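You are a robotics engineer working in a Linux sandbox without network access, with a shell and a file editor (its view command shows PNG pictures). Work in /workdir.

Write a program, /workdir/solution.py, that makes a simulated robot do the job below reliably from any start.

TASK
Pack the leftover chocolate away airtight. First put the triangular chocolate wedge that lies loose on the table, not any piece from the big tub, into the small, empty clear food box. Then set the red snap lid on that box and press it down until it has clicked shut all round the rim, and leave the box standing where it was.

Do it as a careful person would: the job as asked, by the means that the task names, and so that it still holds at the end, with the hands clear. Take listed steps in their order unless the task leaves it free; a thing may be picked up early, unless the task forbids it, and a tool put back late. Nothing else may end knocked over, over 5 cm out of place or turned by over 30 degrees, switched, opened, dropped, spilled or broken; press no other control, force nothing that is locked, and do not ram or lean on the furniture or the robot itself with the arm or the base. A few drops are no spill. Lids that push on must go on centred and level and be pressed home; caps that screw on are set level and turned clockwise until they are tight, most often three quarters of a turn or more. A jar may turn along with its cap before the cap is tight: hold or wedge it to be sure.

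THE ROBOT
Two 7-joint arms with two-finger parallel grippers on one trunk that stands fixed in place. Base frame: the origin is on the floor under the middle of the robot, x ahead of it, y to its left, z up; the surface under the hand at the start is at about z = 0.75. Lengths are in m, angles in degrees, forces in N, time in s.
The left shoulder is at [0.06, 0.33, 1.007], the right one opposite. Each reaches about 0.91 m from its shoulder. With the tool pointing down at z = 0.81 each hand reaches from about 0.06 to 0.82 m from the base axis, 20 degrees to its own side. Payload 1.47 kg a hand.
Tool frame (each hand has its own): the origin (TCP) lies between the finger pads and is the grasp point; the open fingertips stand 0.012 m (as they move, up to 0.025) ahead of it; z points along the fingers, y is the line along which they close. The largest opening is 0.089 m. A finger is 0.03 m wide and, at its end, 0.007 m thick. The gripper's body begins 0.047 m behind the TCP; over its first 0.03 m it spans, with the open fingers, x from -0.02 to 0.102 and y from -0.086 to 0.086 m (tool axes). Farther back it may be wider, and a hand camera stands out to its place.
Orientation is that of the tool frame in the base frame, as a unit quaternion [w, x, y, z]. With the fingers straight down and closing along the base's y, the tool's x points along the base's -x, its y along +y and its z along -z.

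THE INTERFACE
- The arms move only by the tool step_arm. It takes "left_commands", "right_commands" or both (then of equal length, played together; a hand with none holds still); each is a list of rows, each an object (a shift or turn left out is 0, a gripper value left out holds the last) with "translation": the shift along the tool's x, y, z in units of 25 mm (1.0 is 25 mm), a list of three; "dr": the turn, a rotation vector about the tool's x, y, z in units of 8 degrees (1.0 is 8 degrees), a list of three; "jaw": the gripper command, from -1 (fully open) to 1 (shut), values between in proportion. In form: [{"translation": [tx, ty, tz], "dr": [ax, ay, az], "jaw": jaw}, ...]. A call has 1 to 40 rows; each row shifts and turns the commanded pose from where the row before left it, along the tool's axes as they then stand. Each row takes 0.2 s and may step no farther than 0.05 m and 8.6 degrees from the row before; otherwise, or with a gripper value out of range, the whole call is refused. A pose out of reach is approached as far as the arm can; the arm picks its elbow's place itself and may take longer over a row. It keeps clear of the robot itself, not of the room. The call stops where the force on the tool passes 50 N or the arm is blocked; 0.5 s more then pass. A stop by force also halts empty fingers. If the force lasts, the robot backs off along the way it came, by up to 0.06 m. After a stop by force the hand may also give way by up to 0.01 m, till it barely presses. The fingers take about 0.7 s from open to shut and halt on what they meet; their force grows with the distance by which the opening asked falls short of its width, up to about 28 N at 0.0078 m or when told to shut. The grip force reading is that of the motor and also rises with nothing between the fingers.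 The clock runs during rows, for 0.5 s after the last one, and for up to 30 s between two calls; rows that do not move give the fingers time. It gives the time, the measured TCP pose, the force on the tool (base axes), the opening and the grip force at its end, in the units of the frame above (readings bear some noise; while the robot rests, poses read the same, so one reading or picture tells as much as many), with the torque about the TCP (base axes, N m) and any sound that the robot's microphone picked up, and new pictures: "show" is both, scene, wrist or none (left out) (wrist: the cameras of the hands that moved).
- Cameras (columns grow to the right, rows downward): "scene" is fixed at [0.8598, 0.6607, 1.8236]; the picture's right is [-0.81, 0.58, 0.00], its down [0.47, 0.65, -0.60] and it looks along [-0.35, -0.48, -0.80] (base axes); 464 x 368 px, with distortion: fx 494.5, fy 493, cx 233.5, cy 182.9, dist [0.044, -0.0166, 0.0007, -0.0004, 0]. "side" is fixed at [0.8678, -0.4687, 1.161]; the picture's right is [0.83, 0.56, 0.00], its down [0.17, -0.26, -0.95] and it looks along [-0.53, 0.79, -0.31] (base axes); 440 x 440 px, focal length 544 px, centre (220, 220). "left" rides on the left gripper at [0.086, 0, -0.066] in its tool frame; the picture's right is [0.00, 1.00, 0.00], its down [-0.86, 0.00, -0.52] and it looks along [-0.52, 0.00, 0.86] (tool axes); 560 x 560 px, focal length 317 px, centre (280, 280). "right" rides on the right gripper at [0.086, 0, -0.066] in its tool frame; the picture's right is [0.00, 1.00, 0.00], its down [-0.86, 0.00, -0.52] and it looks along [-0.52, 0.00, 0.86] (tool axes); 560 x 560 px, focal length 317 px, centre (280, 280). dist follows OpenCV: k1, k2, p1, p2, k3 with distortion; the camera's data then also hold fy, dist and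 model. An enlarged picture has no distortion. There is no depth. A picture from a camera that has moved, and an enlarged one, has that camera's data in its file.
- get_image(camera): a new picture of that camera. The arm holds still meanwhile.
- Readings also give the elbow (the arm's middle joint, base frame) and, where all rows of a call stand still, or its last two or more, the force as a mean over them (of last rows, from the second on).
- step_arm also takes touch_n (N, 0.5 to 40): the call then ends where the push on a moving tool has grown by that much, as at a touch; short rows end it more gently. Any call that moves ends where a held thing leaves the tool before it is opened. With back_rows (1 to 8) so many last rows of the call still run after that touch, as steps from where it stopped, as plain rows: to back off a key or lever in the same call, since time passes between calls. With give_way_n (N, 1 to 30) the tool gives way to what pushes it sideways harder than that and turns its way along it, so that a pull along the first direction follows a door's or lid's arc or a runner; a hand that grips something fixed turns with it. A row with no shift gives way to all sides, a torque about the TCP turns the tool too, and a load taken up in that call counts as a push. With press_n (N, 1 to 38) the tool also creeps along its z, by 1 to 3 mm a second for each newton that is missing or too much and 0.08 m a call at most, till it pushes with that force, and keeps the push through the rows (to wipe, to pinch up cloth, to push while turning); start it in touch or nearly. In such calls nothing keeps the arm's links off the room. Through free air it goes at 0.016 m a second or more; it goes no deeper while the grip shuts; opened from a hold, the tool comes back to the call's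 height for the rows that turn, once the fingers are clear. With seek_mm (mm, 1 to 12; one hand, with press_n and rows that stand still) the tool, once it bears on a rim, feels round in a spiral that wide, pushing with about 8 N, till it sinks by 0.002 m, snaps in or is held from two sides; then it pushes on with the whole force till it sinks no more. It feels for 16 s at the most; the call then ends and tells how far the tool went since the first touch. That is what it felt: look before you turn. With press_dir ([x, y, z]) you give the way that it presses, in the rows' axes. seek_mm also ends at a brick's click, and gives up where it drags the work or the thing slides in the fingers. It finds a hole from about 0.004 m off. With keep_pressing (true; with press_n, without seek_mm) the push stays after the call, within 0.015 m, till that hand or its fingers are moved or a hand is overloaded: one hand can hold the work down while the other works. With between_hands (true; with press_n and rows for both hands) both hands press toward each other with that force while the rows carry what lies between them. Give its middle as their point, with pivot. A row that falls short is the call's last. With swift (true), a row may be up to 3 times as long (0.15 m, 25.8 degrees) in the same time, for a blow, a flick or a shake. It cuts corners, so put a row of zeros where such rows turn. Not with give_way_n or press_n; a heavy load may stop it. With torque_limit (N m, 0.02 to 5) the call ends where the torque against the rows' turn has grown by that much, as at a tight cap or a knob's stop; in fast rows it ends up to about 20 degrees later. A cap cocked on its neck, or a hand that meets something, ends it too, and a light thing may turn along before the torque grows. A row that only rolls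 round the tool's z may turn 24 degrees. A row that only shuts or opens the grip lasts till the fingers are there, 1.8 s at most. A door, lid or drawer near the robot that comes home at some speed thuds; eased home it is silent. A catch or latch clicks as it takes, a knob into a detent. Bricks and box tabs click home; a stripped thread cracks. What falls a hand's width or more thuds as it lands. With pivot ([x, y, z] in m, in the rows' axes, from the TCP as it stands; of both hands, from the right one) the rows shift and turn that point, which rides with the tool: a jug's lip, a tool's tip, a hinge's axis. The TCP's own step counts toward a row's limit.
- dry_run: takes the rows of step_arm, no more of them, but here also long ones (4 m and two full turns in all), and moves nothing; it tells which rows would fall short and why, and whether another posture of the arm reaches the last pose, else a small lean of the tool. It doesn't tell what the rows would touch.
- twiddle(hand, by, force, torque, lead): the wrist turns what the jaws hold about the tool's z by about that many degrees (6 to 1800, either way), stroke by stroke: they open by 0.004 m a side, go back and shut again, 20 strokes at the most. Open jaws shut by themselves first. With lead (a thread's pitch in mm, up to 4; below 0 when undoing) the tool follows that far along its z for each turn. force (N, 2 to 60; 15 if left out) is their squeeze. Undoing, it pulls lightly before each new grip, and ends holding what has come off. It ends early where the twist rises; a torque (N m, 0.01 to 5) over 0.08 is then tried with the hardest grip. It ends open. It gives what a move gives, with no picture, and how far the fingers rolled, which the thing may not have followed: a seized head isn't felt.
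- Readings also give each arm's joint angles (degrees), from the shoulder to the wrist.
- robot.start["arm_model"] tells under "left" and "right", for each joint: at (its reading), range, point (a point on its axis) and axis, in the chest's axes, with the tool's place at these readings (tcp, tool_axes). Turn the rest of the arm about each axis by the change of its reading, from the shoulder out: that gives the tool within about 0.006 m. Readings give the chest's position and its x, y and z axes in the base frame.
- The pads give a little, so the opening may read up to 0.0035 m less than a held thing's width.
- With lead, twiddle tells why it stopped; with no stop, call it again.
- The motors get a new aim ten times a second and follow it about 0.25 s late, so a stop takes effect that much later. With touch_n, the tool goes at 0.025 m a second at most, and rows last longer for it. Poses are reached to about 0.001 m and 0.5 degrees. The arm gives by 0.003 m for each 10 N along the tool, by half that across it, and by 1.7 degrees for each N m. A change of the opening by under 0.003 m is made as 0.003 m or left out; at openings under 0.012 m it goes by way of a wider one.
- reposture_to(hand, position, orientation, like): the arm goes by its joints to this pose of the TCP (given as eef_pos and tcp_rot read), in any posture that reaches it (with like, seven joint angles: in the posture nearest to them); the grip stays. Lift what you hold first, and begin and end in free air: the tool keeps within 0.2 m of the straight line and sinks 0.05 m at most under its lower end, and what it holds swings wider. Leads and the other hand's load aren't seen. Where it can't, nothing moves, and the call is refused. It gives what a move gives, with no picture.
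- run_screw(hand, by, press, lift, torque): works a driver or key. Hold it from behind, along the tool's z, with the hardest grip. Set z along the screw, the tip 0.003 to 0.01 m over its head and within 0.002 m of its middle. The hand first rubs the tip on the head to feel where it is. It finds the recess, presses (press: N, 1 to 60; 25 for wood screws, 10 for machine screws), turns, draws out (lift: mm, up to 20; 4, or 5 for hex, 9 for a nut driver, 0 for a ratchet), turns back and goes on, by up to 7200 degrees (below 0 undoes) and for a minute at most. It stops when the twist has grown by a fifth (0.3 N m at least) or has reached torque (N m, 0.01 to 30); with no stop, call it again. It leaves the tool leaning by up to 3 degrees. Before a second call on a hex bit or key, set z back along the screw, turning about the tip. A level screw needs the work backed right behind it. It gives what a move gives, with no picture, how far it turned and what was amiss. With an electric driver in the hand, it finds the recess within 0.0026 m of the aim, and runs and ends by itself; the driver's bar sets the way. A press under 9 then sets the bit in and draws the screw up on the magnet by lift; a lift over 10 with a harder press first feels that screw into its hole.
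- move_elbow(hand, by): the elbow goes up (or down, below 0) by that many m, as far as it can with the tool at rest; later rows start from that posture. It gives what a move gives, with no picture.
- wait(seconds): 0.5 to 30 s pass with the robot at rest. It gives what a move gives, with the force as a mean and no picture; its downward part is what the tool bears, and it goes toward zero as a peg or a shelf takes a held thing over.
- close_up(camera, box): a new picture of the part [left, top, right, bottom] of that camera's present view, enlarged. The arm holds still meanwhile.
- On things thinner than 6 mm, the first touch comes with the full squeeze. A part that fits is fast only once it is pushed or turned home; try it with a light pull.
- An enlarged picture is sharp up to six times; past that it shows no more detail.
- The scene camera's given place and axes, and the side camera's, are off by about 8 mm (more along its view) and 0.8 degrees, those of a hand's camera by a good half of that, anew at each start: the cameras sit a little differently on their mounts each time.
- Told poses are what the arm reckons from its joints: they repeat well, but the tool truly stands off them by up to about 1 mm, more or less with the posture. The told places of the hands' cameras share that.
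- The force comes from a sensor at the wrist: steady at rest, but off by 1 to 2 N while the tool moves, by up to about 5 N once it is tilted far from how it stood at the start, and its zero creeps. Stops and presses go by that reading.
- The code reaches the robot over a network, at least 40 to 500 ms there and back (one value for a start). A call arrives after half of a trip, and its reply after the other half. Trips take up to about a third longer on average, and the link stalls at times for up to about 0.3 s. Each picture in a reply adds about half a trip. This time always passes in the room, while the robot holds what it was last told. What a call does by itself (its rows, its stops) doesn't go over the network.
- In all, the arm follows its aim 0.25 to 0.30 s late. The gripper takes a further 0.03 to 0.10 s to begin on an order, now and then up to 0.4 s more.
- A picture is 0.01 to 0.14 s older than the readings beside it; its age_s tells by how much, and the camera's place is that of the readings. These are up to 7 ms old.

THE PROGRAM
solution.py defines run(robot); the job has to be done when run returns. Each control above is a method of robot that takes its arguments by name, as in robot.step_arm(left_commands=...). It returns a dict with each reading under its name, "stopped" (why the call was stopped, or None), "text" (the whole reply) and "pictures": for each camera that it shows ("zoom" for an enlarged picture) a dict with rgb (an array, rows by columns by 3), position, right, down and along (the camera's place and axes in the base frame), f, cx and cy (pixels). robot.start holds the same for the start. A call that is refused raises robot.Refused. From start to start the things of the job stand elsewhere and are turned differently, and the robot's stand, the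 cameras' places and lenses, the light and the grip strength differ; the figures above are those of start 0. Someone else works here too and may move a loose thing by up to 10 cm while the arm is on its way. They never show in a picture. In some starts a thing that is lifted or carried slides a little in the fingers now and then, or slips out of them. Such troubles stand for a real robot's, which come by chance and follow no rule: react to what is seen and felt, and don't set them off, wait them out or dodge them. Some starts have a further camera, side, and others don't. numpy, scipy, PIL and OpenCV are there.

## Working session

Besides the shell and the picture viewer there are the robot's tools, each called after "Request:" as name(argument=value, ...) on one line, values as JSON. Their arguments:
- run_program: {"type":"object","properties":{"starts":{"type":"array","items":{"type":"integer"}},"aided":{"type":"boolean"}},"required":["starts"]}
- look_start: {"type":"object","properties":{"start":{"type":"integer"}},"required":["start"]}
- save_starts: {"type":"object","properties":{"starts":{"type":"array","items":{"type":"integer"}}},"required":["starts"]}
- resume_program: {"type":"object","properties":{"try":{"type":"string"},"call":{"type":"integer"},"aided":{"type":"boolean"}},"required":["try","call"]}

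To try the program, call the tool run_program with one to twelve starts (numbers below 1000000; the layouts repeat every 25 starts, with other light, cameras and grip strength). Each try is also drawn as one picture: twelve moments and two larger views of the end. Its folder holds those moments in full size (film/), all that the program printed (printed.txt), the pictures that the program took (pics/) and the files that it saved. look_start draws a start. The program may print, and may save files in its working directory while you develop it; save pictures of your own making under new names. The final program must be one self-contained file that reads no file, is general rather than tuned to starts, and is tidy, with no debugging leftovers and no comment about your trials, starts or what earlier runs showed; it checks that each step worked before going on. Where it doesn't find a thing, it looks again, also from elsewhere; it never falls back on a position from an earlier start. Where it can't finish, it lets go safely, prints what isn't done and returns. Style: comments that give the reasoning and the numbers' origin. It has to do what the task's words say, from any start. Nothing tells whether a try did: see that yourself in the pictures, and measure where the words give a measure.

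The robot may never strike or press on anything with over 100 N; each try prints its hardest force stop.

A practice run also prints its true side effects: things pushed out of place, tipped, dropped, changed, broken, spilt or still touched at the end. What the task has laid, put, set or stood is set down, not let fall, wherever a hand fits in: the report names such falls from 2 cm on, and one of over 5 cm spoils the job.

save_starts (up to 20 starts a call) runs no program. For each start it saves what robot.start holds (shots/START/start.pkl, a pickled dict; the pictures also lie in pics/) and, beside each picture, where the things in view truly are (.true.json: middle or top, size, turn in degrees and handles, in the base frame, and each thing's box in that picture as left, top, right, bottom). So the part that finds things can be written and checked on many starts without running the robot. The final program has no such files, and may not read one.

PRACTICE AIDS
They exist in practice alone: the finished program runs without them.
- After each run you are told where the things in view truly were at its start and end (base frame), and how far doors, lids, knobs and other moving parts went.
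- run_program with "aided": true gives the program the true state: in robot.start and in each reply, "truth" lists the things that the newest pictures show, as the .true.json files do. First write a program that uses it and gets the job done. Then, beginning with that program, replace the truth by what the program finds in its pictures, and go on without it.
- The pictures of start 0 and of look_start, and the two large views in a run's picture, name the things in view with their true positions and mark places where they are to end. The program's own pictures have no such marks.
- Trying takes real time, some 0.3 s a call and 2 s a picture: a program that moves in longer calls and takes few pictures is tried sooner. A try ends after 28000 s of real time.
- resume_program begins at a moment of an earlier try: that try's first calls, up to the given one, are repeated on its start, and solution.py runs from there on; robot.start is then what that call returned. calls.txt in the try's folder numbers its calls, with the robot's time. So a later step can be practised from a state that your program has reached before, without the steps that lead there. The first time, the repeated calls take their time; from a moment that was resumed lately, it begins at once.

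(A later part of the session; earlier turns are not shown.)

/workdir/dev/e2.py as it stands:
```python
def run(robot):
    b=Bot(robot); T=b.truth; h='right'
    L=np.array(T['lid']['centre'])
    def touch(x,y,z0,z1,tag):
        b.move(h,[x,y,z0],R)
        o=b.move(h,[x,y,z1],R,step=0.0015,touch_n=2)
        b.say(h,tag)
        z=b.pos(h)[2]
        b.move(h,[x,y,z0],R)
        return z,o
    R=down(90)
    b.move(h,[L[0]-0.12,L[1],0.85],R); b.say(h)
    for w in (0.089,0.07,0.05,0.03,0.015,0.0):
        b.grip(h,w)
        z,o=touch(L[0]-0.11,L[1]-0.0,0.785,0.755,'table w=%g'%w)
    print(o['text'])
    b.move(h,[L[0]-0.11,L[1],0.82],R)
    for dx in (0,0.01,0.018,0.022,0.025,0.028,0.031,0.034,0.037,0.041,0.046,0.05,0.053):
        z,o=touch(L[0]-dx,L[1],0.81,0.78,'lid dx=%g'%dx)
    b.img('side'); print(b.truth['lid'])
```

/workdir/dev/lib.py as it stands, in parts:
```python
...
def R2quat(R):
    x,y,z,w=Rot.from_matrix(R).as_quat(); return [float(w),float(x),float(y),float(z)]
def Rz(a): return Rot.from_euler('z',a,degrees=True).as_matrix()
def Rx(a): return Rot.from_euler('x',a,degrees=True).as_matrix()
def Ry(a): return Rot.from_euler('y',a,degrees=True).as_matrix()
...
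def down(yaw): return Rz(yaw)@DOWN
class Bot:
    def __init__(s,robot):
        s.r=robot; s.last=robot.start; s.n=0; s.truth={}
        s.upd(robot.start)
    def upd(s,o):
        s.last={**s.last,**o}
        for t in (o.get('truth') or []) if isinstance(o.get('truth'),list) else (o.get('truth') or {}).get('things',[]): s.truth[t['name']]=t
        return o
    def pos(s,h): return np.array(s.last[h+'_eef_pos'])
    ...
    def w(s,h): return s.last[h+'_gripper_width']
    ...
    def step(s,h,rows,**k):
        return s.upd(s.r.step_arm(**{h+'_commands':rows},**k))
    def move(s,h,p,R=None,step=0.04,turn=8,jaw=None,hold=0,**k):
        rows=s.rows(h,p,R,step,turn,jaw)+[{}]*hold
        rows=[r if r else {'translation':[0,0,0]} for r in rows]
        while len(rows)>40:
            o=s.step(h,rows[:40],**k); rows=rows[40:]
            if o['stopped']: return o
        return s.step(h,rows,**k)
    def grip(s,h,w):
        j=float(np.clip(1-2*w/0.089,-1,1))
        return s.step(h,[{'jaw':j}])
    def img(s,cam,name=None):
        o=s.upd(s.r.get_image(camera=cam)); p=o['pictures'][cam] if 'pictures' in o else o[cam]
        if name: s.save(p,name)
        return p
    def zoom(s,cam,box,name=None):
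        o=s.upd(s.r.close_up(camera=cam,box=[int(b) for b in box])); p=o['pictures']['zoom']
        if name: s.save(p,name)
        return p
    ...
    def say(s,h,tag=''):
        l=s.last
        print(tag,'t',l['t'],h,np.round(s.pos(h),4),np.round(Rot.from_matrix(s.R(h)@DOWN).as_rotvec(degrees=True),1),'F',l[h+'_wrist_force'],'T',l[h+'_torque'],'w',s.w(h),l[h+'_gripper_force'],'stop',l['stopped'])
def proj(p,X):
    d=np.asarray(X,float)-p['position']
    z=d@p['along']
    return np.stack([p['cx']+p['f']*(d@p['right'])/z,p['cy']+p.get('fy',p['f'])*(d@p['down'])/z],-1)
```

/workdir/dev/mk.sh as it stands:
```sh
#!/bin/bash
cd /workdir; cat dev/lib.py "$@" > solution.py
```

```bash
cd /workdir; cut -c1-330 runs/004_start1/printed.txt | head -40
```

```text
 t 4.9 right [ 0.4657 -0.0935  0.8875] [ 0.2 -0.2 76.2] F [0.0, 0.7, -0.6] T [-0.11, 0.01, 0.0] w 0.0888 0.1 stop None
table w=0.089 t 28.3 right [ 0.4683 -0.1472  0.7766] [ 2.1  7.1 68.2] F [-0.3, 0.1, -0.1] T [-0.02, -0.05, 0.0] w 0.0888 0.1 stop None
table w=0.07 t 34.7 right [ 0.4691 -0.1456  0.7735] [ 1.3  6.5 68.6] F [0.0, 0.6, 0.2] T [-0.08, -0.04, 0.01] w 0.07 0.2 stop stopped in row 8 (right hand): the force on the tool changed by as much as was asked; the commanded pose now lies on the row's line, as far along as the tool got
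table w=0.05 t 39.9 right [ 0.4714 -0.1459  0.7762] [ 1.1  5.7 68.6] F [-0.5, 0.4, 0.6] T [0.0, -0.05, 0.01] w 0.05 0.1 stop stopped in row 2 (right hand): the force on the tool changed by as much as was asked; the commanded pose now lies on the row's line, as far along as the tool got
table w=0.03 t 44.9 right [ 0.4722 -0.146   0.7776] [ 1.   5.6 68.4] F [-0.2, 0.5, 0.7] T [-0.02, -0.01, 0.0] w 0.03 0.1 stop stopped in row 2 (right hand): the force on the tool changed by as much as was asked; the commanded pose now lies on the row's line, as far along as the tool got
table w=0.015 t 50.1 right [ 0.4731 -0.1457  0.7771] [ 0.9  5.4 68.7] F [0.3, -0.1, 2.2] T [-0.03, -0.05, 0.0] w 0.0148 0.0 stop stopped in row 3 (right hand): the force on the tool changed by as much as was asked; the commanded pose now lies on the row's line, as far along as the tool got
table w=0 t 55.1 right [ 0.4721 -0.1441  0.7759] [ 0.7  5.2 68.7] F [-0.5, 1.6, 2.4] T [0.03, -0.01, 0.02] w 0.0 22.0 stop stopped in row 2 (right hand): the force on the tool changed by as much as was asked; the commanded pose now lies on the row's line, as far along as the tool got
t: 55.1
left_eef_pos: [0.4155, 0.3897, 1.0446]
left_tcp_rot: [0.0, 0.0, 1.0, 0.0]
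left_wrist_force: [0.0, 0.1, 0.4]
left_torque: [-0.03, 0.0, 0.0]
left_gripper_width: 0.0888
left_gripper_force: 0.1
left_joint angles: [-61.5, -32.5, 40.4, 125.9, 20.7, 80.6, 150.7]
left_elbow: [0.0309, 0.2051, 1.276]
right_eef_pos: [0.4721, -0.1441, 0.7759]
right_tcp_rot: [-0.043, -0.564, 0.825, 0.006]
right_wrist_force: [-0.5, 1.6, 2.4]
right_torque: [0.03, -0.01, 0.02]
right_gripper_width: 0.0
right_gripper_force: 22.0
right_joint angles: [133.2, -100.1, -82.2, 120.6, -91.0, 105.2, -175.1]
right_elbow: [0.2959, -0.5061, 0.9629]
right hand out of reach, approached as far as the arm can: row 2 (row 2: joint 7 at its end (1 is at the shoulder); short by 0.004 m and 2.0 degrees)
right joints allow a turn about the tool's z of: [350.0, 0.0]
chest position: [-0.0001, 0.0002, 1.007]
chest axes: [[1.0, 0.0, 0.0001], [0.0, 1.0, -0.0001], [-0.0001, 0.0001, 1.0]]
stopped in row 2 (right hand): the force on the tool changed by as much as was asked; the commanded pose now lies on the row's line, as far along as the tool got
lid dx=0 t 60.2 right [ 0.4751 -0.1438  0.7759] [ 0.9  5.4 68.7] F [-0.2, -0.1, 0.1] T [-0.02, -0.04, 0.0] w 0.0 22.8 stop stopped in row 3 (right hand): the force on the tool changed by as much as was asked; the commanded pose now lies on the row's line, as far along as the tool got
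lid dx=0.01 t 64.3 right [ 0.4752 -0.1438  0.7759] [ 0.7  5.4 68.4] F [0.0, -0.4, 0.8] T [-0.01, -0.02, 0.0] w 0.0 22.5 stop stopped in row 2 (right hand): the force on the tool changed by as much as was asked; the commanded pose now lies on the row's line, as far along as the tool got
lid dx=0.018 t 68.0 right [ 0.4756 -0.1443  0.7757] [ 0.9  5.2 68.3] F [-0.2, -0.1, 0.7] T [0.0, -0.06, 0.0] w 0.0 21.9 stop stopped in row 3 (right hand): the force on the tool changed by as much as was asked; the commanded pose now lies on the row's line, as far along as the tool got
lid dx=0.022 t 71.7 right [ 0.4761 -0.1462  0.7758] [ 1.   5.4 68.3] F [0.0, 0.1, 0.2] T [-0.02, 0.0, 0.0] w 0.0 22.4 stop stopped in row 2 (right hand): the force on the tool changed by as much as was asked; the commanded pose now lies on the row's line, as far along as the tool got
lid dx=0.025 t 75.4 right [ 0.4758 -0.1459  0.7758] [ 1.2  5.4 68.3] F [0.3, 0.1, 0.1] T [-0.02, 0.04, 0.0] w 0.0 22.6 stop stopped in row 1 (right hand): the force on the tool changed by as much as was asked; the commanded pose now lies on the row's line, as far along as the tool got
lid dx=0.028 t 79.3 right [ 0.4757 -0.1464  0.7758] [ 1.2  5.4 68.3] F [0.0, -0.5, 0.6] T [0.01, -0.03, -0.01] w 0.0 22.5 stop stopped in row 1 (right hand): the force on the tool changed by as much as was asked; the commanded pose now lies on the row's line, as far along as the tool got
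lid dx=0.031 t 82.8 right [ 0.4762 -0.1466  0.7758] [ 1.3  5.4 67.7] F [-0.4, 0.1, 0.2] T [-0.02, -0.06, 0.0] w 0.0 22.5 stop stopped in row 2 (right hand): the force on the tool changed by as much as was asked; the commanded pose now lies on the row's line, as far along as the tool got
lid dx=0.034 t 86.7 right [ 0.478  -0.1472  0.7757] [ 1.3  5.4 67.7] F [0.2, 0.2, 0.0] T [-0.05, 0.01, 0.0] w 0.0 22.4 stop stopped in row 3 (right hand): the force on the tool changed by as much as was asked; the commanded pose now lies on the row's line, as far along as the tool got
lid dx=0.037 t 90.4 right [ 0.4797 -0.148   0.7759] [ 1.3  5.3 67.2] F [0.0, -0.1, 0.7] T [-0.02, -0.02, 0.0] w 0.0 22.0 stop stopped in row 2 (right hand): the force on the tool changed by as much as was asked; the commanded pose now lies on the row's line, as far along as the tool got
lid dx=0.041 t 94.1 right [ 0.4806 -0.1472  0.7757] [ 1.3  5.3 67.2] F [-0.2, -0.1, 0.3] T [0.0, -0.04, 0.0] w 0.0 22.7 stop stopped in row 2 (right hand): the force on the tool changed by as much as was asked; the commanded pose now lies on the row's line, as far along as the tool got
lid dx=0.046 t 97.9 right [ 0.4813 -0.1473  0.7758] [ 1.3  5.3 67.3] F [-0.3, 0.5, 0.7] T [-0.04, -0.02, 0.01] w 0.0 22.4 stop stopped in row 3 (right hand): the force on the tool changed by as much as was asked; the commanded pose now lies on the row's line, as far along as the tool got
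```

```bash
cd /workdir; sed -i 's/R=down(90)/R=down(-90)/; s/for w in (0.089,0.07,0.05,0.03,0.015,0.0)/for w in (0.089,0.07,0.05,0.03,0.015,0.0)/' dev/e2.py; sed -i "s/'stop',l\['stopped'\])/'stop',(l['stopped'] or '')[:70])/" dev/lib.py; dev/mk.sh dev/e2.py
```

```text
(no output)
```

Request:
run_program(starts=[1], aided=true)

```text
start 1: the program ran to its end; ended at 121 s after 66 calls; force stops 0; side effects: none; picture: runs/005_start1/film.png
truly, at the start (base frame, m): chocolate wedge middle [0.627, 0.454, 0.761], turned -30.0 degrees; food box middle [0.594, 0.235, 0.78], turned 159.0 degrees; lid middle [0.6, -0.104, 0.768], turned -90.0 degrees
truly, at the end (base frame, m): chocolate wedge middle [0.627, 0.454, 0.761], turned -30.0 degrees; food box middle [0.594, 0.235, 0.78], turned 159.0 degrees; lid middle [0.621, -0.103, 0.768], turned -90.0 degrees; label strip middle [0.852, -0.212, 0.751], its own corners [[0.8, -0.181, 0.75], [0.804, -0.249, 0.75], [0.904, -0.243, 0.75], [0.9, -0.176, 0.75]], 100% lying open; foil wrapper middle [0.918, 0.023, 0.751], its own corners [[0.869, 0.031, 0.751], [0.897, -0.022, 0.751], [0.967, 0.015, 0.75], [0.939, 0.068, 0.751]], 100% lying open; foil wrapper middle [0.921, 0.017, 0.751], its own corners [[0.871, 0.013, 0.751], [0.911, -0.032, 0.751], [0.971, 0.02, 0.751], [0.932, 0.066, 0.751]], 100% lying open; foil wrapper middle [0.924, 0.015, 0.751], its own corners [[0.874, 0.017, 0.751], [0.908, -0.032, 0.751], [0.974, 0.012, 0.751], [0.94, 0.062, 0.751]], 100% lying open; label sheet middle [0.953, -0.016, 0.75], its own corners [[0.751, 0.128, 0.75], [0.757, -0.169, 0.751], [1.155, -0.161, 0.75], [1.149, 0.136, 0.75]], 100% lying open; kitchen scale middle [0.825, -0.44,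 0.759], turned -90.0 degrees; gold pouch middle [0.984, -0.152, 0.751], its own corners [[0.916, -0.114, 0.751], [0.922, -0.2, 0.75], [1.052, -0.191, 0.75], [1.046, -0.105, 0.75]], 100% lying open; gold pouch middle [0.988, -0.102, 0.751], its own corners [[0.917, -0.071, 0.75], [0.931, -0.156, 0.751], [1.059, -0.133, 0.751], [1.045, -0.049, 0.751]], 100% lying open; gold pouch middle [0.991, -0.11, 0.751], its own corners [[0.918, -0.082, 0.751], [0.936, -0.166, 0.751], [1.063, -0.139, 0.75], [1.046, -0.055, 0.751]], 100% lying open
truly, parts that move: kitchen scale tare button slides from 0 (shut) to 2 (open) mm: -0 at the start, -0 to -0 on the way, -0 at the end; cartridge lever slides from 0 (shut) to 34 (open) mm: 34 at the start, 34 to 34 on the way, 34 at the end
nd): the force on the tool changed by as mu
lid dx=0.01 t 56.2 right [ 0.5902 -0.1037  0.7974] [ -0.3   0.1 -89.8] F [0.0, 0.1, 0.6] T [-0.01, -0.04, 0.0] w 0.0 22.1 stop stopped in row 11 (right hand): the force on the tool changed by as mu
lid dx=0.018 t 61.7 right [ 0.5821 -0.1032  0.7975] [ -0.3   0.1 -89.8] F [0.0, 0.3, 0.5] T [-0.04, -0.04, 0.0] w 0.0 21.7 stop stopped in row 11 (right hand): the force on the tool changed by as mu
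lid dx=0.022 t 67.2 right [ 0.5783 -0.1041  0.7976] [ -0.3   0.1 -89.8] F [0.0, 0.1, 0.5] T [-0.04, 0.04, 0.0] w 0.0 21.8 stop stopped in row 12 (right hand): the force on the tool changed by as mu
lid dx=0.025 t 72.6 right [ 0.5755 -0.1046  0.7974] [  0.1   0.  -89.8] F [-0.2, 0.1, 0.7] T [-0.04, 0.02, 0.0] w 0.0 22.5 stop stopped in row 10 (right hand): the force on the tool changed by as mu
lid dx=0.028 t 78.0 right [ 0.5723 -0.1036  0.7975] [ -0.1   0.1 -90.2] F [-0.5, 0.0, 0.5] T [-0.01, -0.05, 0.0] w 0.0 22.3 stop stopped in row 11 (right hand): the force on the tool changed by as mu
lid dx=0.031 t 83.0 right [ 0.5689 -0.1048  0.7997] [ -0.1   0.1 -89.7] F [-0.3, 0.1, 0.5] T [0.0, -0.06, 0.0] w 0.0 23.1 stop stopped in row 8 (right hand): the force on the tool changed by as muc
lid dx=0.034 t 88.0 right [ 0.566  -0.1039  0.8012] [ -0.1   0.1 -90.2] F [0.0, 0.0, 0.2] T [-0.01, -0.03, 0.0] w 0.0 22.2 stop stopped in row 9 (right hand): the force on the tool changed by as muc
lid dx=0.037 t 92.9 right [ 0.5635 -0.1037  0.8006] [ -0.    0.1 -90.2] F [-0.1, -0.2, 0.5] T [0.03, -0.03, 0.0] w 0.0 21.6 stop stopped in row 9 (right hand): the force on the tool changed by as muc
lid dx=0.041 t 97.9 right [ 0.5593 -0.1044  0.8012] [ -0.1   0.1 -89.7] F [-0.1, 0.2, 0.5] T [-0.02, -0.03, 0.01] w 0.0 22.4 stop stopped in row 8 (right hand): the force on the tool changed by as muc
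lid dx=0.046 t 104.2 right [ 0.5534 -0.1041  0.7916] [  0.1  -0.1 -90.2] F [0.4, 0.4, 0.3] T [-0.06, 0.07, 0.0] w 0.0 22.9 stop stopped in row 16 (right hand): the force on the tool changed by as mu
lid dx=0.05 t 111.6 right [ 0.5499 -0.1045  0.7822] [  0.1  -0.1 -90.2] F [-0.2, 0.3, 0.3] T [-0.06, -0.01, 0.0] w 0.0 22.7 stop stopped in row 20 (right hand): the force on the tool changed by as mu
lid dx=0.053 t 119.0 right [ 0.5474 -0.1032  0.7812] [ -0.1   0.4 -89.7] F [-0.1, 0.1, 0.2] T [-0.02, -0.01, 0.0] w 0.0 22.5 stop 
{'name': 'lid', 'centre': [0.621, -0.103, 0.768], 'size': [0.17, 0.098, 0.017], 'yaw': -90.0, 'tilt': 0, 'foot_top_z': [0.76, 0.777]}
```

```bash
cd /workdir; grep -E "^(table|lid d|\{| t)" runs/005*/printed.txt | cut -c1-170
```

```text
 t 3.2 right [ 0.4801 -0.1036  0.8503] [ -0.1  -0.  -90.1] F [0.6, 0.3, 0.0] T [-0.05, 0.08, 0.0] w 0.0888 0.1 stop 
table w=0.089 t 10.3 right [ 0.4901 -0.104   0.7623] [  0.    0.  -89.9] F [0.0, 0.3, 0.5] T [-0.03, -0.01, 0.01] w 0.0888 0.0 stop stopped in row 17 (right hand): the fo
table w=0.07 t 17.8 right [ 0.49   -0.1042  0.7687] [ -0.   -0.  -90.2] F [0.1, 0.5, 0.4] T [-0.07, 0.01, 0.01] w 0.07 0.0 stop stopped in row 13 (right hand): the force 
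table w=0.05 t 24.6 right [ 0.4908 -0.1038  0.773 ] [ -0.   -0.  -90.2] F [0.3, -0.1, 0.2] T [0.01, 0.04, 0.0] w 0.05 0.0 stop stopped in row 10 (right hand): the force o
table w=0.03 t 31.0 right [ 0.4901 -0.1031  0.7752] [  0.    0.  -89.9] F [0.0, 0.0, 0.7] T [-0.01, 0.02, 0.0] w 0.03 0.1 stop stopped in row 9 (right hand): the force on
table w=0.015 t 37.3 right [ 0.4902 -0.1041  0.7753] [  0.    0.  -89.9] F [-0.5, 0.4, 0.2] T [-0.06, -0.06, 0.0] w 0.0148 0.1 stop stopped in row 9 (right hand): the for
table w=0 t 43.7 right [ 0.4895 -0.1034  0.7743] [  0.    0.  -89.9] F [0.1, 0.4, 0.4] T [-0.05, 0.0, 0.0] w 0.0 22.3 stop stopped in row 9 (right hand): the force on the
lid dx=0 t 50.8 right [ 0.6003 -0.1036  0.7976] [ -0.3   0.1 -89.8] F [0.1, -0.1, 0.7] T [0.0, 0.04, 0.0] w 0.0 21.9 stop stopped in row 11 (right hand): the force on the
lid dx=0.01 t 56.2 right [ 0.5902 -0.1037  0.7974] [ -0.3   0.1 -89.8] F [0.0, 0.1, 0.6] T [-0.01, -0.04, 0.0] w 0.0 22.1 stop stopped in row 11 (right hand): the force o
lid dx=0.018 t 61.7 right [ 0.5821 -0.1032  0.7975] [ -0.3   0.1 -89.8] F [0.0, 0.3, 0.5] T [-0.04, -0.04, 0.0] w 0.0 21.7 stop stopped in row 11 (right hand): the force 
lid dx=0.022 t 67.2 right [ 0.5783 -0.1041  0.7976] [ -0.3   0.1 -89.8] F [0.0, 0.1, 0.5] T [-0.04, 0.04, 0.0] w 0.0 21.8 stop stopped in row 12 (right hand): the force o
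lid dx=0.025 t 72.6 right [ 0.5755 -0.1046  0.7974] [  0.1   0.  -89.8] F [-0.2, 0.1, 0.7] T [-0.04, 0.02, 0.0] w 0.0 22.5 stop stopped in row 10 (right hand): the force 
lid dx=0.028 t 78.0 right [ 0.5723 -0.1036  0.7975] [ -0.1   0.1 -90.2] F [-0.5, 0.0, 0.5] T [-0.01, -0.05, 0.0] w 0.0 22.3 stop stopped in row 11 (right hand): the force
lid dx=0.031 t 83.0 right [ 0.5689 -0.1048  0.7997] [ -0.1   0.1 -89.7] F [-0.3, 0.1, 0.5] T [0.0, -0.06, 0.0] w 0.0 23.1 stop stopped in row 8 (right hand): the force on
lid dx=0.034 t 88.0 right [ 0.566  -0.1039  0.8012] [ -0.1   0.1 -90.2] F [0.0, 0.0, 0.2] T [-0.01, -0.03, 0.0] w 0.0 22.2 stop stopped in row 9 (right hand): the force o
lid dx=0.037 t 92.9 right [ 0.5635 -0.1037  0.8006] [ -0.    0.1 -90.2] F [-0.1, -0.2, 0.5] T [0.03, -0.03, 0.0] w 0.0 21.6 stop stopped in row 9 (right hand): the force 
lid dx=0.041 t 97.9 right [ 0.5593 -0.1044  0.8012] [ -0.1   0.1 -89.7] F [-0.1, 0.2, 0.5] T [-0.02, -0.03, 0.01] w 0.0 22.4 stop stopped in row 8 (right hand): the force
lid dx=0.046 t 104.2 right [ 0.5534 -0.1041  0.7916] [  0.1  -0.1 -90.2] F [0.4, 0.4, 0.3] T [-0.06, 0.07, 0.0] w 0.0 22.9 stop stopped in row 16 (right hand): the force 
lid dx=0.05 t 111.6 right [ 0.5499 -0.1045  0.7822] [  0.1  -0.1 -90.2] F [-0.2, 0.3, 0.3] T [-0.06, -0.01, 0.0] w 0.0 22.7 stop stopped in row 20 (right hand): the force
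lid dx=0.053 t 119.0 right [ 0.5474 -0.1032  0.7812] [ -0.1   0.4 -89.7] F [-0.1, 0.1, 0.2] T [-0.02, -0.01, 0.0] w 0.0 22.5 stop 
{'name': 'lid', 'centre': [0.621, -0.103, 0.768], 'size': [0.17, 0.098, 0.017], 'yaw': -90.0, 'tilt': 0, 'foot_top_z': [0.76, 0.777]}
```

```bash
cd /workdir; cat >> dev/lib.py <<'E'

class Arm:
    def __init__(s,start,h):
        m=start['arm_model'][h]; s.h=h
        A=np.array(start['chest axes']).T; c=np.array(start['chest position'])
        s.q0=np.radians(m['at']); s.lim=np.radians(m['range'])
        s.pt=np.array(m['point'])@A.T+c; s.ax=np.array(m['axis'])@A.T
        s.ax/=np.linalg.norm(s.ax,axis=1)[:,None]
        s.tcp=A@np.array(m['tcp'])+c; s.Rt=Rot.from_matrix(A@np.array(m['tool_axes']).T).as_matrix()
        s.K=[np.array([[0,-a[2],a[1]],[a[2],0,-a[0]],[-a[1],a[0],0]]) for a in s.ax]
    def fk(s,q):
        R=np.eye(3);t=np.zeros(3);P=[];Ax=[]
        for K,a,p,d in zip(s.K,s.ax,s.pt,q-s.q0):
            P.append(R@p+t);Ax.append(R@a)
            r=np.eye(3)+np.sin(d)*K+(1-np.cos(d))*K@K
            t=t+R@(p-r@p);R=R@r
        return R@s.tcp+t,R@s.Rt,np.array(P),np.array(Ax)
    def seed(s,p,R):
        d=np.array(p)-0.25*R[:,2]-s.pt[0]; az=np.arctan2(d[1],d[0])
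        best=None
        for j7 in np.radians(np.arange(-170,171,20)):
            q=np.array([az*np.sign(s.ax[0][2]),0.4,0,1.9,0,1.5,j7])
            e=np.trace(s.fk(q)[1].T@R)
            if best is None or e>best[0]: best=(e,q)
        return best[1]
    def ik(s,p,R,q=None,it=40):
        q=s.seed(p,R) if q is None else q.copy()
        for _ in range(it):
            x,Rx_,P,Ax=s.fk(q)
            e=np.r_[p-x,0.3*Rot.from_matrix(R@Rx_.T).as_rotvec()]
            J=np.r_[np.cross(Ax,x-P).T,0.3*Ax.T]
            J=np.r_[J,[[0,0,0.02,0,0,0,0]]]; e7=np.r_[e,-0.02*q[2]]
            dq=np.linalg.solve(J.T@J+1e-4*np.eye(7),J.T@e7)
            dq*=min(1,0.3/max(1e-9,np.abs(dq).max()))
            q=np.clip(q+dq,s.lim[:,0],s.lim[:,1])
            if np.abs(dq).max()<1e-4: break
        return q,np.linalg.norm(e)
def tiplen(w): return float(np.interp(w,[0,0.015,0.03,0.05,0.07,0.089],[0.0245,0.0253,0.0252,0.023,0.0187,0.0123]))
def repo(b,h,p,R):
    q,e=b.arm[h].ik(np.array(p,float),R)
    print('repo',h,np.round(np.degrees(q)),round(e,4))
    return b.upd(b.r.reposture_to(hand=h,position=[float(x) for x in p],orientation=R2quat(R),like=np.degrees(q).tolist()))
E
sed -i 's/        s.upd(robot.start)/        s.upd(robot.start)\n        if "arm_model" in robot.start: s.arm={h:Arm(robot.start,h) for h in ("left","right")}/' dev/lib.py
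cat > dev/t1.py <<'E'
import sys; sys.path.insert(0,'dev')
from lib import *
d=pickle.load(open('shots/0/start.pkl','rb'))
for h in ('left','right'):
    a=Arm(d,h)
    for s in (1,2,3,18):
        e=pickle.load(open(f'shots/{s}/start.pkl','rb'))
        x,R,P,_=a.fk(np.radians(e[h+'_joint angles'])); print(h,np.round(x-e[h+'_eef_pos'],4),np.round(P[3]-e[h+'_elbow'],4), e['arm_model'][h]['axis'][0], e['chest position'])
    sy=1 if h=='left' else -1
    for r in (0.4,0.6,0.68,0.7,0.72,0.74):
      for z in (0.78,0.86,0.95):
        q,e=a.ik(np.array([0.06+r,0.33*sy,z]),down(180)); print(r,z,np.round(np.degrees(q)),round(e,4))
E
python3 dev/t1.py
cat > dev/e3.py <<'E'
def run(robot):
    b=Bot(robot); T=b.truth; h='right'
    L=np.array(T['lid']['centre'])
    tilt=22
    # out: from the lid's middle to the gripped side
    out=np.array([-1.,0,0])
    R=Ry(-tilt)@down(-90)
    print(R)
    yax=R[:,1]*np.sign(R[:,1]@out)
    w0=0.03
    def tcp(inner_tip,w): return inner_tip+yax*w/2-R[:,2]*tiplen(w)
    tip=np.array([L[0],L[1],0.7745])+out*0.028
    repo(b,h,tcp(tip,w0)+[0,0,0.1],R); b.say(h)
    b.grip(h,w0)
    b.move(h,tcp(tip,w0)+[0,0,0.01],R); b.say(h)
    b.move(h,tcp(tip,w0)-[0,0,0.004],R,step=0.001,touch_n=2); b.say(h,'touch')
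    print(b.pos(h)-tcp(tip,w0))
    b.img('right','g0'); p=b.img('side'); uv=proj(p,L); b.zoom('side',[max(0,uv[0]-75),min(uv[1]-75,290),max(150,uv[0]+75),min(uv[1]+75,440)],'s0')
    b.grip(h,0); b.say(h,'shut')
    b.img('right','g1'); b.zoom('side',[max(0,uv[0]-75),min(uv[1]-75,290),max(150,uv[0]+75),min(uv[1]+75,440)],'s1'); print(b.truth['lid'])
    b.move(h,b.pos(h)+[0,0,0.04],R,step=0.005); b.say(h,'lift')
    b.img('right','g2'); b.zoom('side',[max(0,uv[0]-75),min(uv[1]-95,290),max(150,uv[0]+75),min(uv[1]+55,440)],'s2'); print(b.truth['lid'])
    b.upd(robot.wait(seconds=10)); b.say(h,'wait'); b.img('right');print(b.truth['lid'])
E
dev/mk.sh dev/e3.py
```

```text
left [ 0.      0.     -0.0002] [ 0.0002 -0.0001 -0.0005] [0.0, 0.0, -1.0] [-0.0, 0.0001, 1.007]
left [ 0.     -0.0001 -0.0003] [ 0.0007 -0.0003  0.    ] [0.0, 0.0, -1.0] [-0.0002, -0.0001, 1.007]
left [ 0.0002 -0.0003 -0.    ] [-0.0003  0.     -0.0001] [0.0, 0.0, -1.0] [-0.0001, 0.0001, 1.0069]
left [ 0.0002 -0.0002 -0.0001] [ 0.0007 -0.0006  0.0004] [0.0, 0.0, -1.0] [-0.0001, 0.0001, 1.0068]
0.4 0.78 [ -0.   8.  -0. 144.   0.  29.  -0.] 0.0
0.4 0.86 [ -0.  -4.   0. 141.   0.  43.  -0.] 0.0
0.4 0.95 [ -0. -12.   0. 133.   0.  59.  -0.] 0.0
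0.6 0.78 [-0. 38.  0. 95.  0. 47. -0.] 0.0
0.6 0.86 [-0. 31.  0. 93.  0. 56. -0.] 0.0
0.6 0.95 [-0. 26.  0. 85.  0. 69. -0.] 0.0
0.68 0.78 [-0. 55.  0. 66.  0. 60. -0.] 0.0
0.68 0.86 [-0. 49.  0. 62.  0. 69. -0.] 0.0
0.68 0.95 [-0. 49.  0. 48.  0. 83. -0.] 0.0
0.7 0.78 [-0. 61.  0. 55.  0. 65. -0.] 0.0
0.7 0.86 [-0. 56.  0. 49.  0. 74. -0.] 0.0
0.7 0.95 [-0. 64. -0. 22.  0. 94. -0.] 0.0026
0.72 0.78 [-0. 71.  0. 37.  0. 73. -0.] 0.0
0.72 0.86 [-0. 71. -0. 23.  0. 86. -0.] 0.0021
0.72 0.95 [-0. 65. -0. 19.  0. 95. -0.] 0.0227
0.74 0.78 [-0. 85. -0. 11.  0. 84. -0.] 0.0143
0.74 0.86 [-0. 73. -0. 19.  0. 87. -0.] 0.0228
0.74 0.95 [-0. 65. -0. 21.  0. 92. -0.] 0.0387
right [ 0.0003 -0.0003 -0.0002] [ 0.0007 -0.0002  0.0004] [0.0, 0.0, 1.0] [-0.0, 0.0001, 1.007]
right [ 0.0003 -0.0005 -0.0004] [-0.0002  0.0003 -0.0002] [0.0, 0.0, 1.0] [-0.0002, -0.0001, 1.007]
right [-0.      0.0001 -0.0003] [ 0.0004 -0.0003 -0.0006] [0.0, 0.0, 1.0] [-0.0001, 0.0001, 1.0069]
right [-0.0004 -0.0002 -0.0007] [ 0.0004 -0.0007 -0.0002] [0.0, 0.0, 1.0] [-0.0001, 0.0001, 1.0068]
0.4 0.78 [  0.   8.  -0. 144.   0.  29.   0.] 0.0
0.4 0.86 [  0.  -4.   0. 141.   0.  43.   0.] 0.0
0.4 0.95 [  0. -12.   0. 133.   0.  59.   0.] 0.0
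0.6 0.78 [ 0. 38. -0. 95.  0. 47. -0.] 0.0
0.6 0.86 [ 0. 31. -0. 93.  0. 57. -0.] 0.0
0.6 0.95 [ 0. 26. -0. 85.  0. 69. -0.] 0.0
0.68 0.78 [ 0. 55. -0. 66.  0. 60. -0.] 0.0
0.68 0.86 [ 0. 49. -0. 62.  0. 69. -0.] 0.0
0.68 0.95 [ 0. 49. -0. 48.  0. 83. -0.] 0.0
0.7 0.78 [ 0. 61. -0. 55.  0. 65. -0.] 0.0
0.7 0.86 [ 0. 57. -0. 49.  0. 74. -0.] 0.0
0.7 0.95 [ 0. 64. -0. 21.  0. 95.  0.] 0.0027
0.72 0.78 [ 0. 71. -0. 36.  0. 73. -0.] 0.0
0.72 0.86 [ 0. 71. -0. 23.  0. 86. -0.] 0.0023
0.72 0.95 [ 0. 64. -0. 22.  0. 93. -0.] 0.0224
0.74 0.78 [ 0. 84. -0. 12.  0. 83. -0.] 0.0147
0.74 0.86 [ 0. 72. -0. 22.  0. 85. -0.] 0.0226
0.74 0.95 [ 0. 65. -0. 20.  0. 93. -0.] 0.039
```

Request:
run_program(starts=[21], aided=true)

```text
start 21: the program ran to its end; ended at 24 s after 15 calls; force stops 0; side effects: food box/cap is still touched; picture: runs/006_start21/film.png
truly, at the start (base frame, m): chocolate wedge middle [0.62, 0.355, 0.761], turned -177.0 degrees; food box middle [0.571, 0.185, 0.78], turned 120.0 degrees; lid middle [0.6, -0.097, 0.768], turned -90.0 degrees
truly, at the end (base frame, m): chocolate wedge middle [0.62, 0.355, 0.761], turned -177.0 degrees; food box middle [0.571, 0.185, 0.78], turned 120.0 degrees; lid middle [0.6, -0.098, 0.809], turned -90.0 degrees; label strip middle [0.852, -0.212, 0.751], its own corners [[0.8, -0.181, 0.75], [0.804, -0.249, 0.75], [0.904, -0.243, 0.75], [0.9, -0.176, 0.75]], 100% lying open; foil wrapper middle [0.918, 0.023, 0.751], its own corners [[0.869, 0.031, 0.751], [0.897, -0.022, 0.751], [0.967, 0.015, 0.75], [0.939, 0.068, 0.751]], 100% lying open; foil wrapper middle [0.921, 0.017, 0.751], its own corners [[0.871, 0.013, 0.751], [0.911, -0.032, 0.751], [0.971, 0.02, 0.751], [0.932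, 0.066, 0.751]], 100% lying open; foil wrapper middle [0.924, 0.015, 0.751], its own corners [[0.874, 0.017, 0.751], [0.908, -0.032, 0.751], [0.974, 0.012, 0.751], [0.94, 0.062, 0.751]], 100% lying open; label sheet middle [0.953, -0.016, 0.75], its own corners [[0.751, 0.128, 0.75], [0.757, -0.169, 0.751], [1.155, -0.161, 0.75], [1.149, 0.136, 0.75]], 100% lying open; kitchen scale middle [0.825, -0.44, 0.759], turned -90.0 degrees; gold pouch middle [0.988, -0.102, 0.751], its own corners [[0.917, -0.071, 0.75], [0.931, -0.156, 0.751], [1.059, -0.133, 0.751], [1.045, -0.049, 0.751]], 100% lying open; gold pouch middle [0.991, -0.11, 0.751], its own corners [[0.918, -0.082, 0.751], [0.936, -0.166, 0.751], [1.063, -0.139, 0.75], [1.046, -0.055, 0.751]], 100% lying open
truly, parts that move: kitchen scale tare button slides from 0 (shut) to 2 (open) mm: -0 at the start, -0 to -0 on the way, -0 at the end
[[-2.05876173e-16  9.27183855e-01  3.74606593e-01]
 [ 1.00000000e+00  2.22044605e-16  0.00000000e+00]
 [-8.31793730e-17  3.74606593e-01 -9.27183855e-01]]
repo right [ 27.   8.  -0. 127. -22.  27. -44.] 0.0
 t 2.7 right [ 0.5484 -0.0966  0.8922] [ 17.4 -17.4 -88.9] F [-0.1, 0.1, 0.1] T [0.0, 0.0, 0.01] w 0.0887 0.0 stop 
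 t 5.3 right [ 0.5483 -0.0969  0.8021] [ 17.1 -17.4 -88.5] F [-0.2, 0.1, -0.1] T [-0.02, -0.04, 0.0] w 0.0295 0.1 stop 
touch t 8.7 right [ 0.5491 -0.0971  0.7905] [ 17.3 -16.9 -88.6] F [-0.3, -0.2, 0.0] T [0.03, -0.06, 0.01] w 0.0295 0.2 stop stopped in row 14 (right hand): the force on the tool changed by as mu
[ 0.00044784 -0.0001     -0.00174593]
shut t 10.1 right [ 0.5494 -0.0969  0.7928] [ 17.5 -17.  -88.6] F [-1.4, -0.6, 3.1] T [0.06, -0.12, -0.01] w 0.0131 27.8 stop 
{'name': 'lid', 'centre': [0.6, -0.097, 0.771], 'size': [0.17, 0.098, 0.017], 'yaw': -90.0, 'tilt': 6, 'foot_top_z': [0.758, 0.784]}
lift t 12.8 right [ 0.5493 -0.0977  0.8302] [ 17.  -17.3 -89.1] F [-0.5, -0.1, -0.7] T [0.01, -0.07, 0.0] w 0.0131 28.0 stop 
{'name': 'lid', 'centre': [0.6, -0.098, 0.808], 'size': [0.17, 0.098, 0.017], 'yaw': -90.0, 'tilt': 6, 'foot_top_z': [0.794, 0.823]}
wait t 23.6 right [ 0.5493 -0.0974  0.8304] [ 17.  -17.3 -89. ] F [-0.6, 0.0, -0.4] T [0.0, -0.06, 0.0] w 0.0131 27.4 stop 
{'name': 'lid', 'centre': [0.6, -0.098, 0.809], 'size': [0.17, 0.098, 0.017], 'yaw': -90.0, 'tilt': 6, 'foot_top_z': [0.794, 0.823]}
```

```bash
cd /workdir; cat > dev/tile.py <<'E'
import cv2,numpy as np,sys
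# tile.py out cols size files...
out,cols,size=sys.argv[1],int(sys.argv[2]),int(sys.argv[3])
ims=[]
for f in sys.argv[4:]:
    i=cv2.imread(f); k=size/max(i.shape[:2]); i=cv2.resize(i,None,fx=k,fy=k,interpolation=cv2.INTER_CUBIC if k>1 else cv2.INTER_AREA)
    c=np.zeros((size,size,3),np.uint8); c[:i.shape[0],:i.shape[1]]=i[:size,:size]
    c=(255*(c/255.)**0.75).astype(np.uint8)
    cv2.putText(c,'/'.join(f.split('/')[-2:])[-34:],(5,16),0,0.5,(0,255,255),1); ims.append(c)
while len(ims)%cols: ims.append(np.zeros_like(ims[0]))
cv2.imwrite(out,np.vstack([np.hstack(ims[i:i+cols]) for i in range(0,len(ims),cols)]))
E
cd runs/006*; python3 ../../dev/tile.py ../../view/a.png 3 520 g0.png g1.png g2.png s0.png s1.png s2.png
```

```text
(no output)
```

View /workdir/view/a.png

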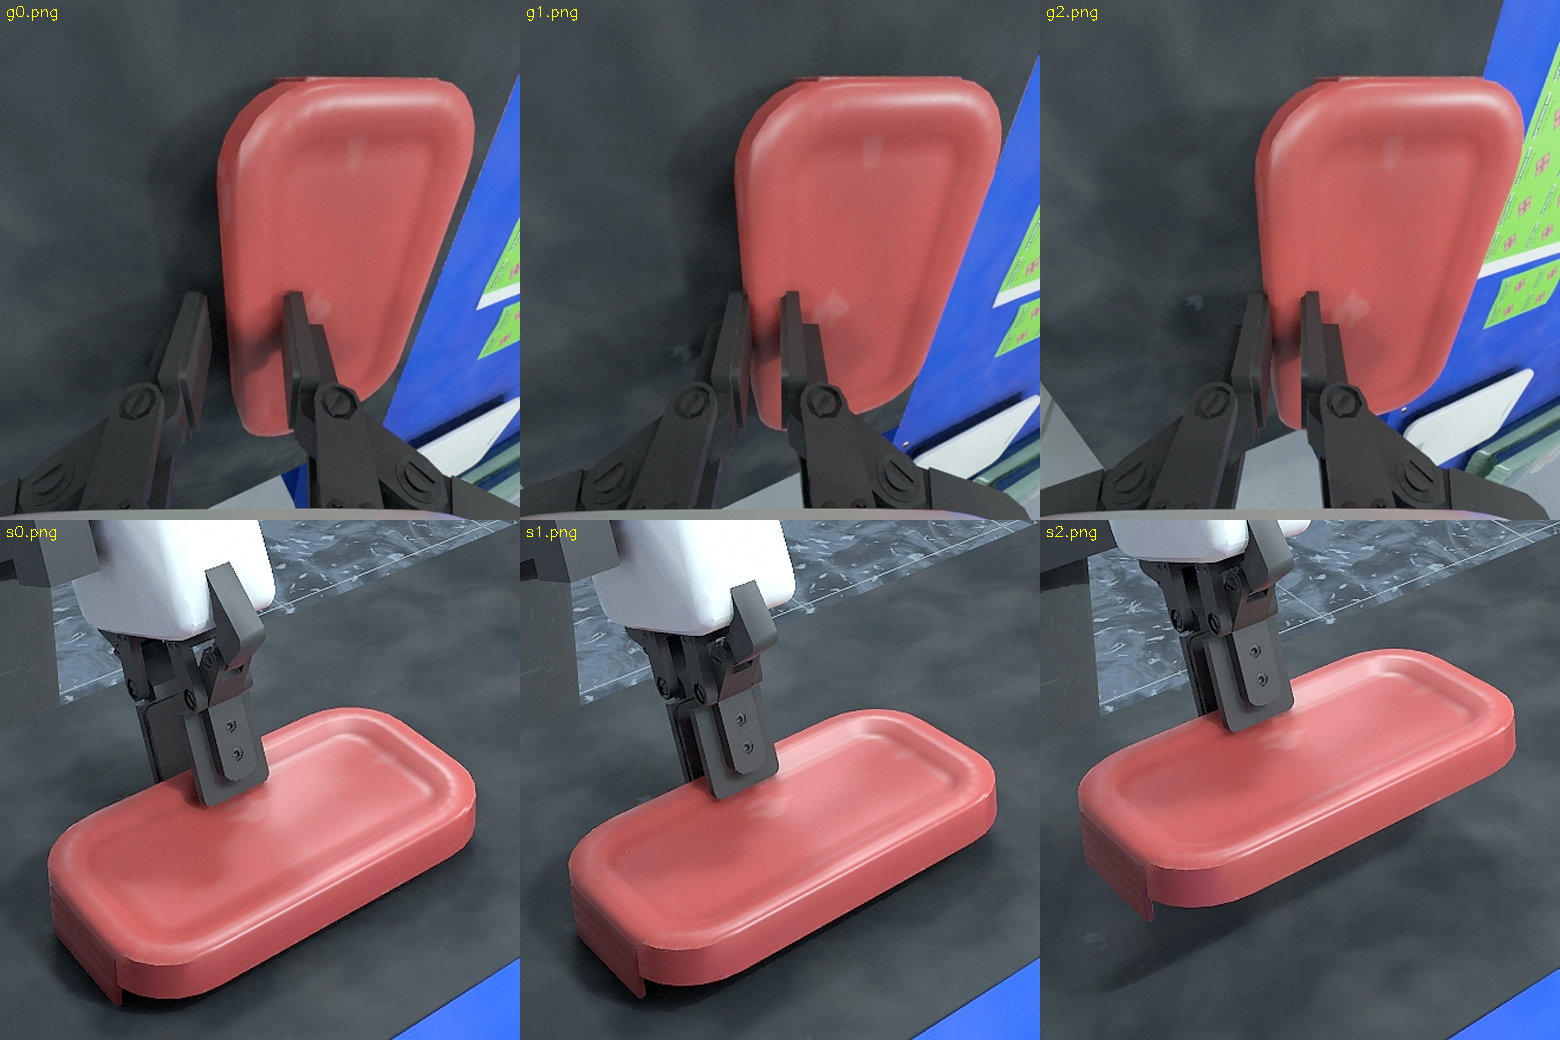

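```bash
cd /workdir; cat > dev/e4.py <<'E'
def run(robot):
    b=Bot(robot); T=b.truth; h='right'
    def lid():
        b.img('right'); t=b.truth['lid']; return t
    for side,tilt,dz in (('long',0,0),('long',8,0),('long',15,0),('long',15,0.001),('long',30,0),('short',15,0),('short',25,0)):
        t=lid(); L=np.array(t['centre']); yaw=t['yaw']+90
        if side=='long':
            out=Rz(yaw)@np.array([-1.,0,0]); R=Rz(yaw)@Ry(-tilt)@down(-90); half=0.049
        else:
            out=Rz(yaw)@np.array([0,-1.,0]); R=Rz(yaw)@Rx(tilt)@down(180); half=0.085
        yax=R[:,1]*np.sign(R[:,1]@out)
        w0=0.028
        def tcp(inner_tip,w): return inner_tip+yax*w/2-R[:,2]*tiplen(w)
        tip=np.array([L[0],L[1],0.7735])+out*(half-0.021)
        repo(b,h,tcp(tip,w0)+[0,0,0.1],R)
        b.grip(h,w0)
        b.move(h,tcp(tip,w0)+[0,0,0.006],R)
        b.move(h,tcp(tip,w0)-[0,0,0.004],R,step=0.001,touch_n=2)
        print('---',side,tilt,dz,np.round(b.pos(h)-tcp(tip,w0),4))
        if dz: b.move(h,b.pos(h)+[0,0,dz],R)
        p0=b.pos(h)
        b.grip(h,0); b.say(h,'shut')
        b.move(h,p0+[0,0,0.015],R,step=0.005); b.say(h,'lift')
        print(lid())
        z=[{'translation':[1.9*s,0,0],'dr':[0,0,0]} for s in (1,-1,1,-1)]+[{'translation':[0,0,-1.9*s]} for s in (1,-1,1,-1)]
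        if b.w(h)>0.005:
            b.step(h,z); b.say(h,'shaken'); print(lid())
            b.move(h,p0+[0,0,0.004],R,step=0.005)
        b.grip(h,w0)
        b.move(h,p0+[0,0,0.1],R)
E
dev/mk.sh dev/e4.py
```

```text
(no output)
```

Request:
run_program(starts=[21], aided=true)

```text
start 21: the program ran to its end; ended at 102 s after 92 calls; force stops 0; side effects: none; picture: runs/007_start21/film.png
truly, at the start (base frame, m): chocolate wedge middle [0.62, 0.355, 0.761], turned -177.0 degrees; food box middle [0.571, 0.185, 0.78], turned 120.0 degrees; lid middle [0.6, -0.097, 0.768], turned -90.0 degrees
truly, at the end (base frame, m): chocolate wedge middle [0.62, 0.355, 0.761], turned -177.0 degrees; food box middle [0.571, 0.185, 0.78], turned 120.0 degrees; lid middle [0.603, -0.093, 0.768], turned -90.0 degrees; foil wrapper middle [0.921, 0.017, 0.751], its own corners [[0.871, 0.013, 0.751], [0.911, -0.032, 0.751], [0.971, 0.02, 0.751], [0.932, 0.066, 0.751]], 100% lying open; foil wrapper middle [0.918, 0.023, 0.751], its own corners [[0.869, 0.031, 0.751], [0.897, -0.022, 0.751], [0.967, 0.015, 0.75], [0.939, 0.068, 0.751]], 100% lying open; foil wrapper middle [0.924, 0.015, 0.751], its own corners [[0.874, 0.017, 0.751], [0.908, -0.032, 0.751], [0.974, 0.012, 0.751], [0.94, 0.062, 0.751]], 100% lying open; label sheet middle [0.953, -0.016, 0.75], its own corners [[0.751, 0.128, 0.75], [0.757, -0.169, 0.751], [1.155, -0.161, 0.75], [1.149, 0.136, 0.75]], 100% lying open; gold pouch middle [0.988, -0.102, 0.751], its own corners [[0.917, -0.071, 0.75], [0.931, -0.156, 0.751], [1.059, -0.133, 0.751], [1.045, -0.049, 0.751]], 100% lying open; gold pouch middle [0.991, -0.11, 0.751], its own corners [[0.918, -0.082, 0.751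], [0.936, -0.166, 0.751], [1.063, -0.139, 0.75], [1.046, -0.055, 0.751]], 100% lying open; gold pouch middle [0.995, -0.122, 0.752], its own corners [[0.921, -0.099, 0.752], [0.944, -0.181, 0.751], [1.069, -0.145, 0.75], [1.046, -0.063, 0.751]], 100% lying open
truly, parts that move: kitchen scale tare button slides from 0 (shut) to 2 (open) mm: -0 at the start, -0 to -0 on the way, -0 at the end
aken t 54.4 right [ 0.5511 -0.0975  0.8091] [ 11.7 -12.3 -89.6] F [-0.4, 0.0, -0.4] T [0.02, -0.03, 0.01] w 0.0128 27.7 stop 
{'name': 'lid', 'centre': [0.599, -0.098, 0.783], 'size': [0.17, 0.098, 0.017], 'yaw': -90.0, 'tilt': 2, 'foot_top_z': [0.772, 0.794]}
repo right [ 26.   7.  -0. 132. -43.  19. -26.] 0.0
--- long 30 0 [ 0.0002 -0.0004 -0.0009]
shut t 65.6 right [ 0.5453 -0.0992  0.7883] [ 23.7 -23.4 -88.1] F [-0.6, 0.5, 1.8] T [0.0, -0.08, -0.01] w 0.0131 27.8 stop 
lift t 66.8 right [ 0.5453 -0.1001  0.8011] [ 23.5 -23.5 -87.4] F [-0.1, 0.2, -0.2] T [-0.01, 0.03, -0.03] w 0.0131 27.9 stop 
{'name': 'lid', 'centre': [0.599, -0.099, 0.787], 'size': [0.17, 0.098, 0.017], 'yaw': -90.0, 'tilt': 14, 'foot_top_z': [0.766, 0.808]}
shaken t 69.3 right [ 0.5452 -0.0996  0.8006] [ 23.6 -23.5 -87.3] F [-0.3, 0.0, -1.1] T [0.02, -0.04, -0.01] w 0.0131 27.9 stop 
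{'name': 'lid', 'centre': [0.598, -0.099, 0.787], 'size': [0.17, 0.098, 0.017], 'yaw': -90.0, 'tilt': 14, 'foot_top_z': [0.766, 0.807]}
repo right [ 10.  20.   0. 105.  18.  54.  -1.] 0.0
--- short 15 0 [ 0.0004 -0.0002 -0.0007]
shut t 80.5 right [ 0.6042 -0.1832  0.796 ] [ -0.4 -23.4 178.4] F [-0.3, 0.0, 3.5] T [0.05, 0.03, -0.01] w 0.0137 27.9 stop 
lift t 81.7 right [ 0.6025 -0.1836  0.8058] [  -0.2   23.9 -178.2] F [0.4, 0.2, -0.4] T [-0.06, 0.06, 0.0] w 0.0137 28.0 stop 
{'name': 'lid', 'centre': [0.601, -0.098, 0.779], 'size': [0.17, 0.098, 0.017], 'yaw': -90.0, 'tilt': 0, 'foot_top_z': [0.77, 0.789]}
shaken t 84.2 right [ 0.6023 -0.1836  0.806 ] [  -0.    23.9 -178.3] F [0.0, -0.4, -0.5] T [0.06, 0.0, -0.01] w 0.0131 28.4 stop 
{'name': 'lid', 'centre': [0.601, -0.098, 0.779], 'size': [0.17, 0.098, 0.017], 'yaw': -90.0, 'tilt': 1, 'foot_top_z': [0.77, 0.789]}
repo right [  7.  20.   0. 107.  31.  54. -12.] 0.0
--- short 25 0 [ 0.0008  0.0004 -0.001 ]
shut t 94.5 right [ 0.6038 -0.1842  0.7922] [   0.2   39.  -175.3] F [-0.7, -0.6, 4.6] T [0.07, -0.03, -0.01] w 0.0151 28.0 stop 
lift t 95.8 right [ 0.6014 -0.1842  0.8009] [  0.4 -38.6 175.6] F [-0.3, 0.1, -0.5] T [-0.02, -0.05, -0.03] w 0.0148 28.1 stop 
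{'name': 'lid', 'centre': [0.601, -0.095, 0.778], 'size': [0.17, 0.098, 0.017], 'yaw': -90.0, 'tilt': 1, 'foot_top_z': [0.768, 0.789]}
shaken t 98.2 right [ 0.6015 -0.1845  0.8006] [  0.4 -38.6 175.6] F [-0.3, -0.2, -0.5] T [0.03, -0.04, -0.02] w 0.0148 27.9 stop 
{'name': 'lid', 'centre': [0.601, -0.095, 0.779], 'size': [0.17, 0.098, 0.017], 'yaw': -90.0, 'tilt': 2, 'foot_top_z': [0.768, 0.791]}
```

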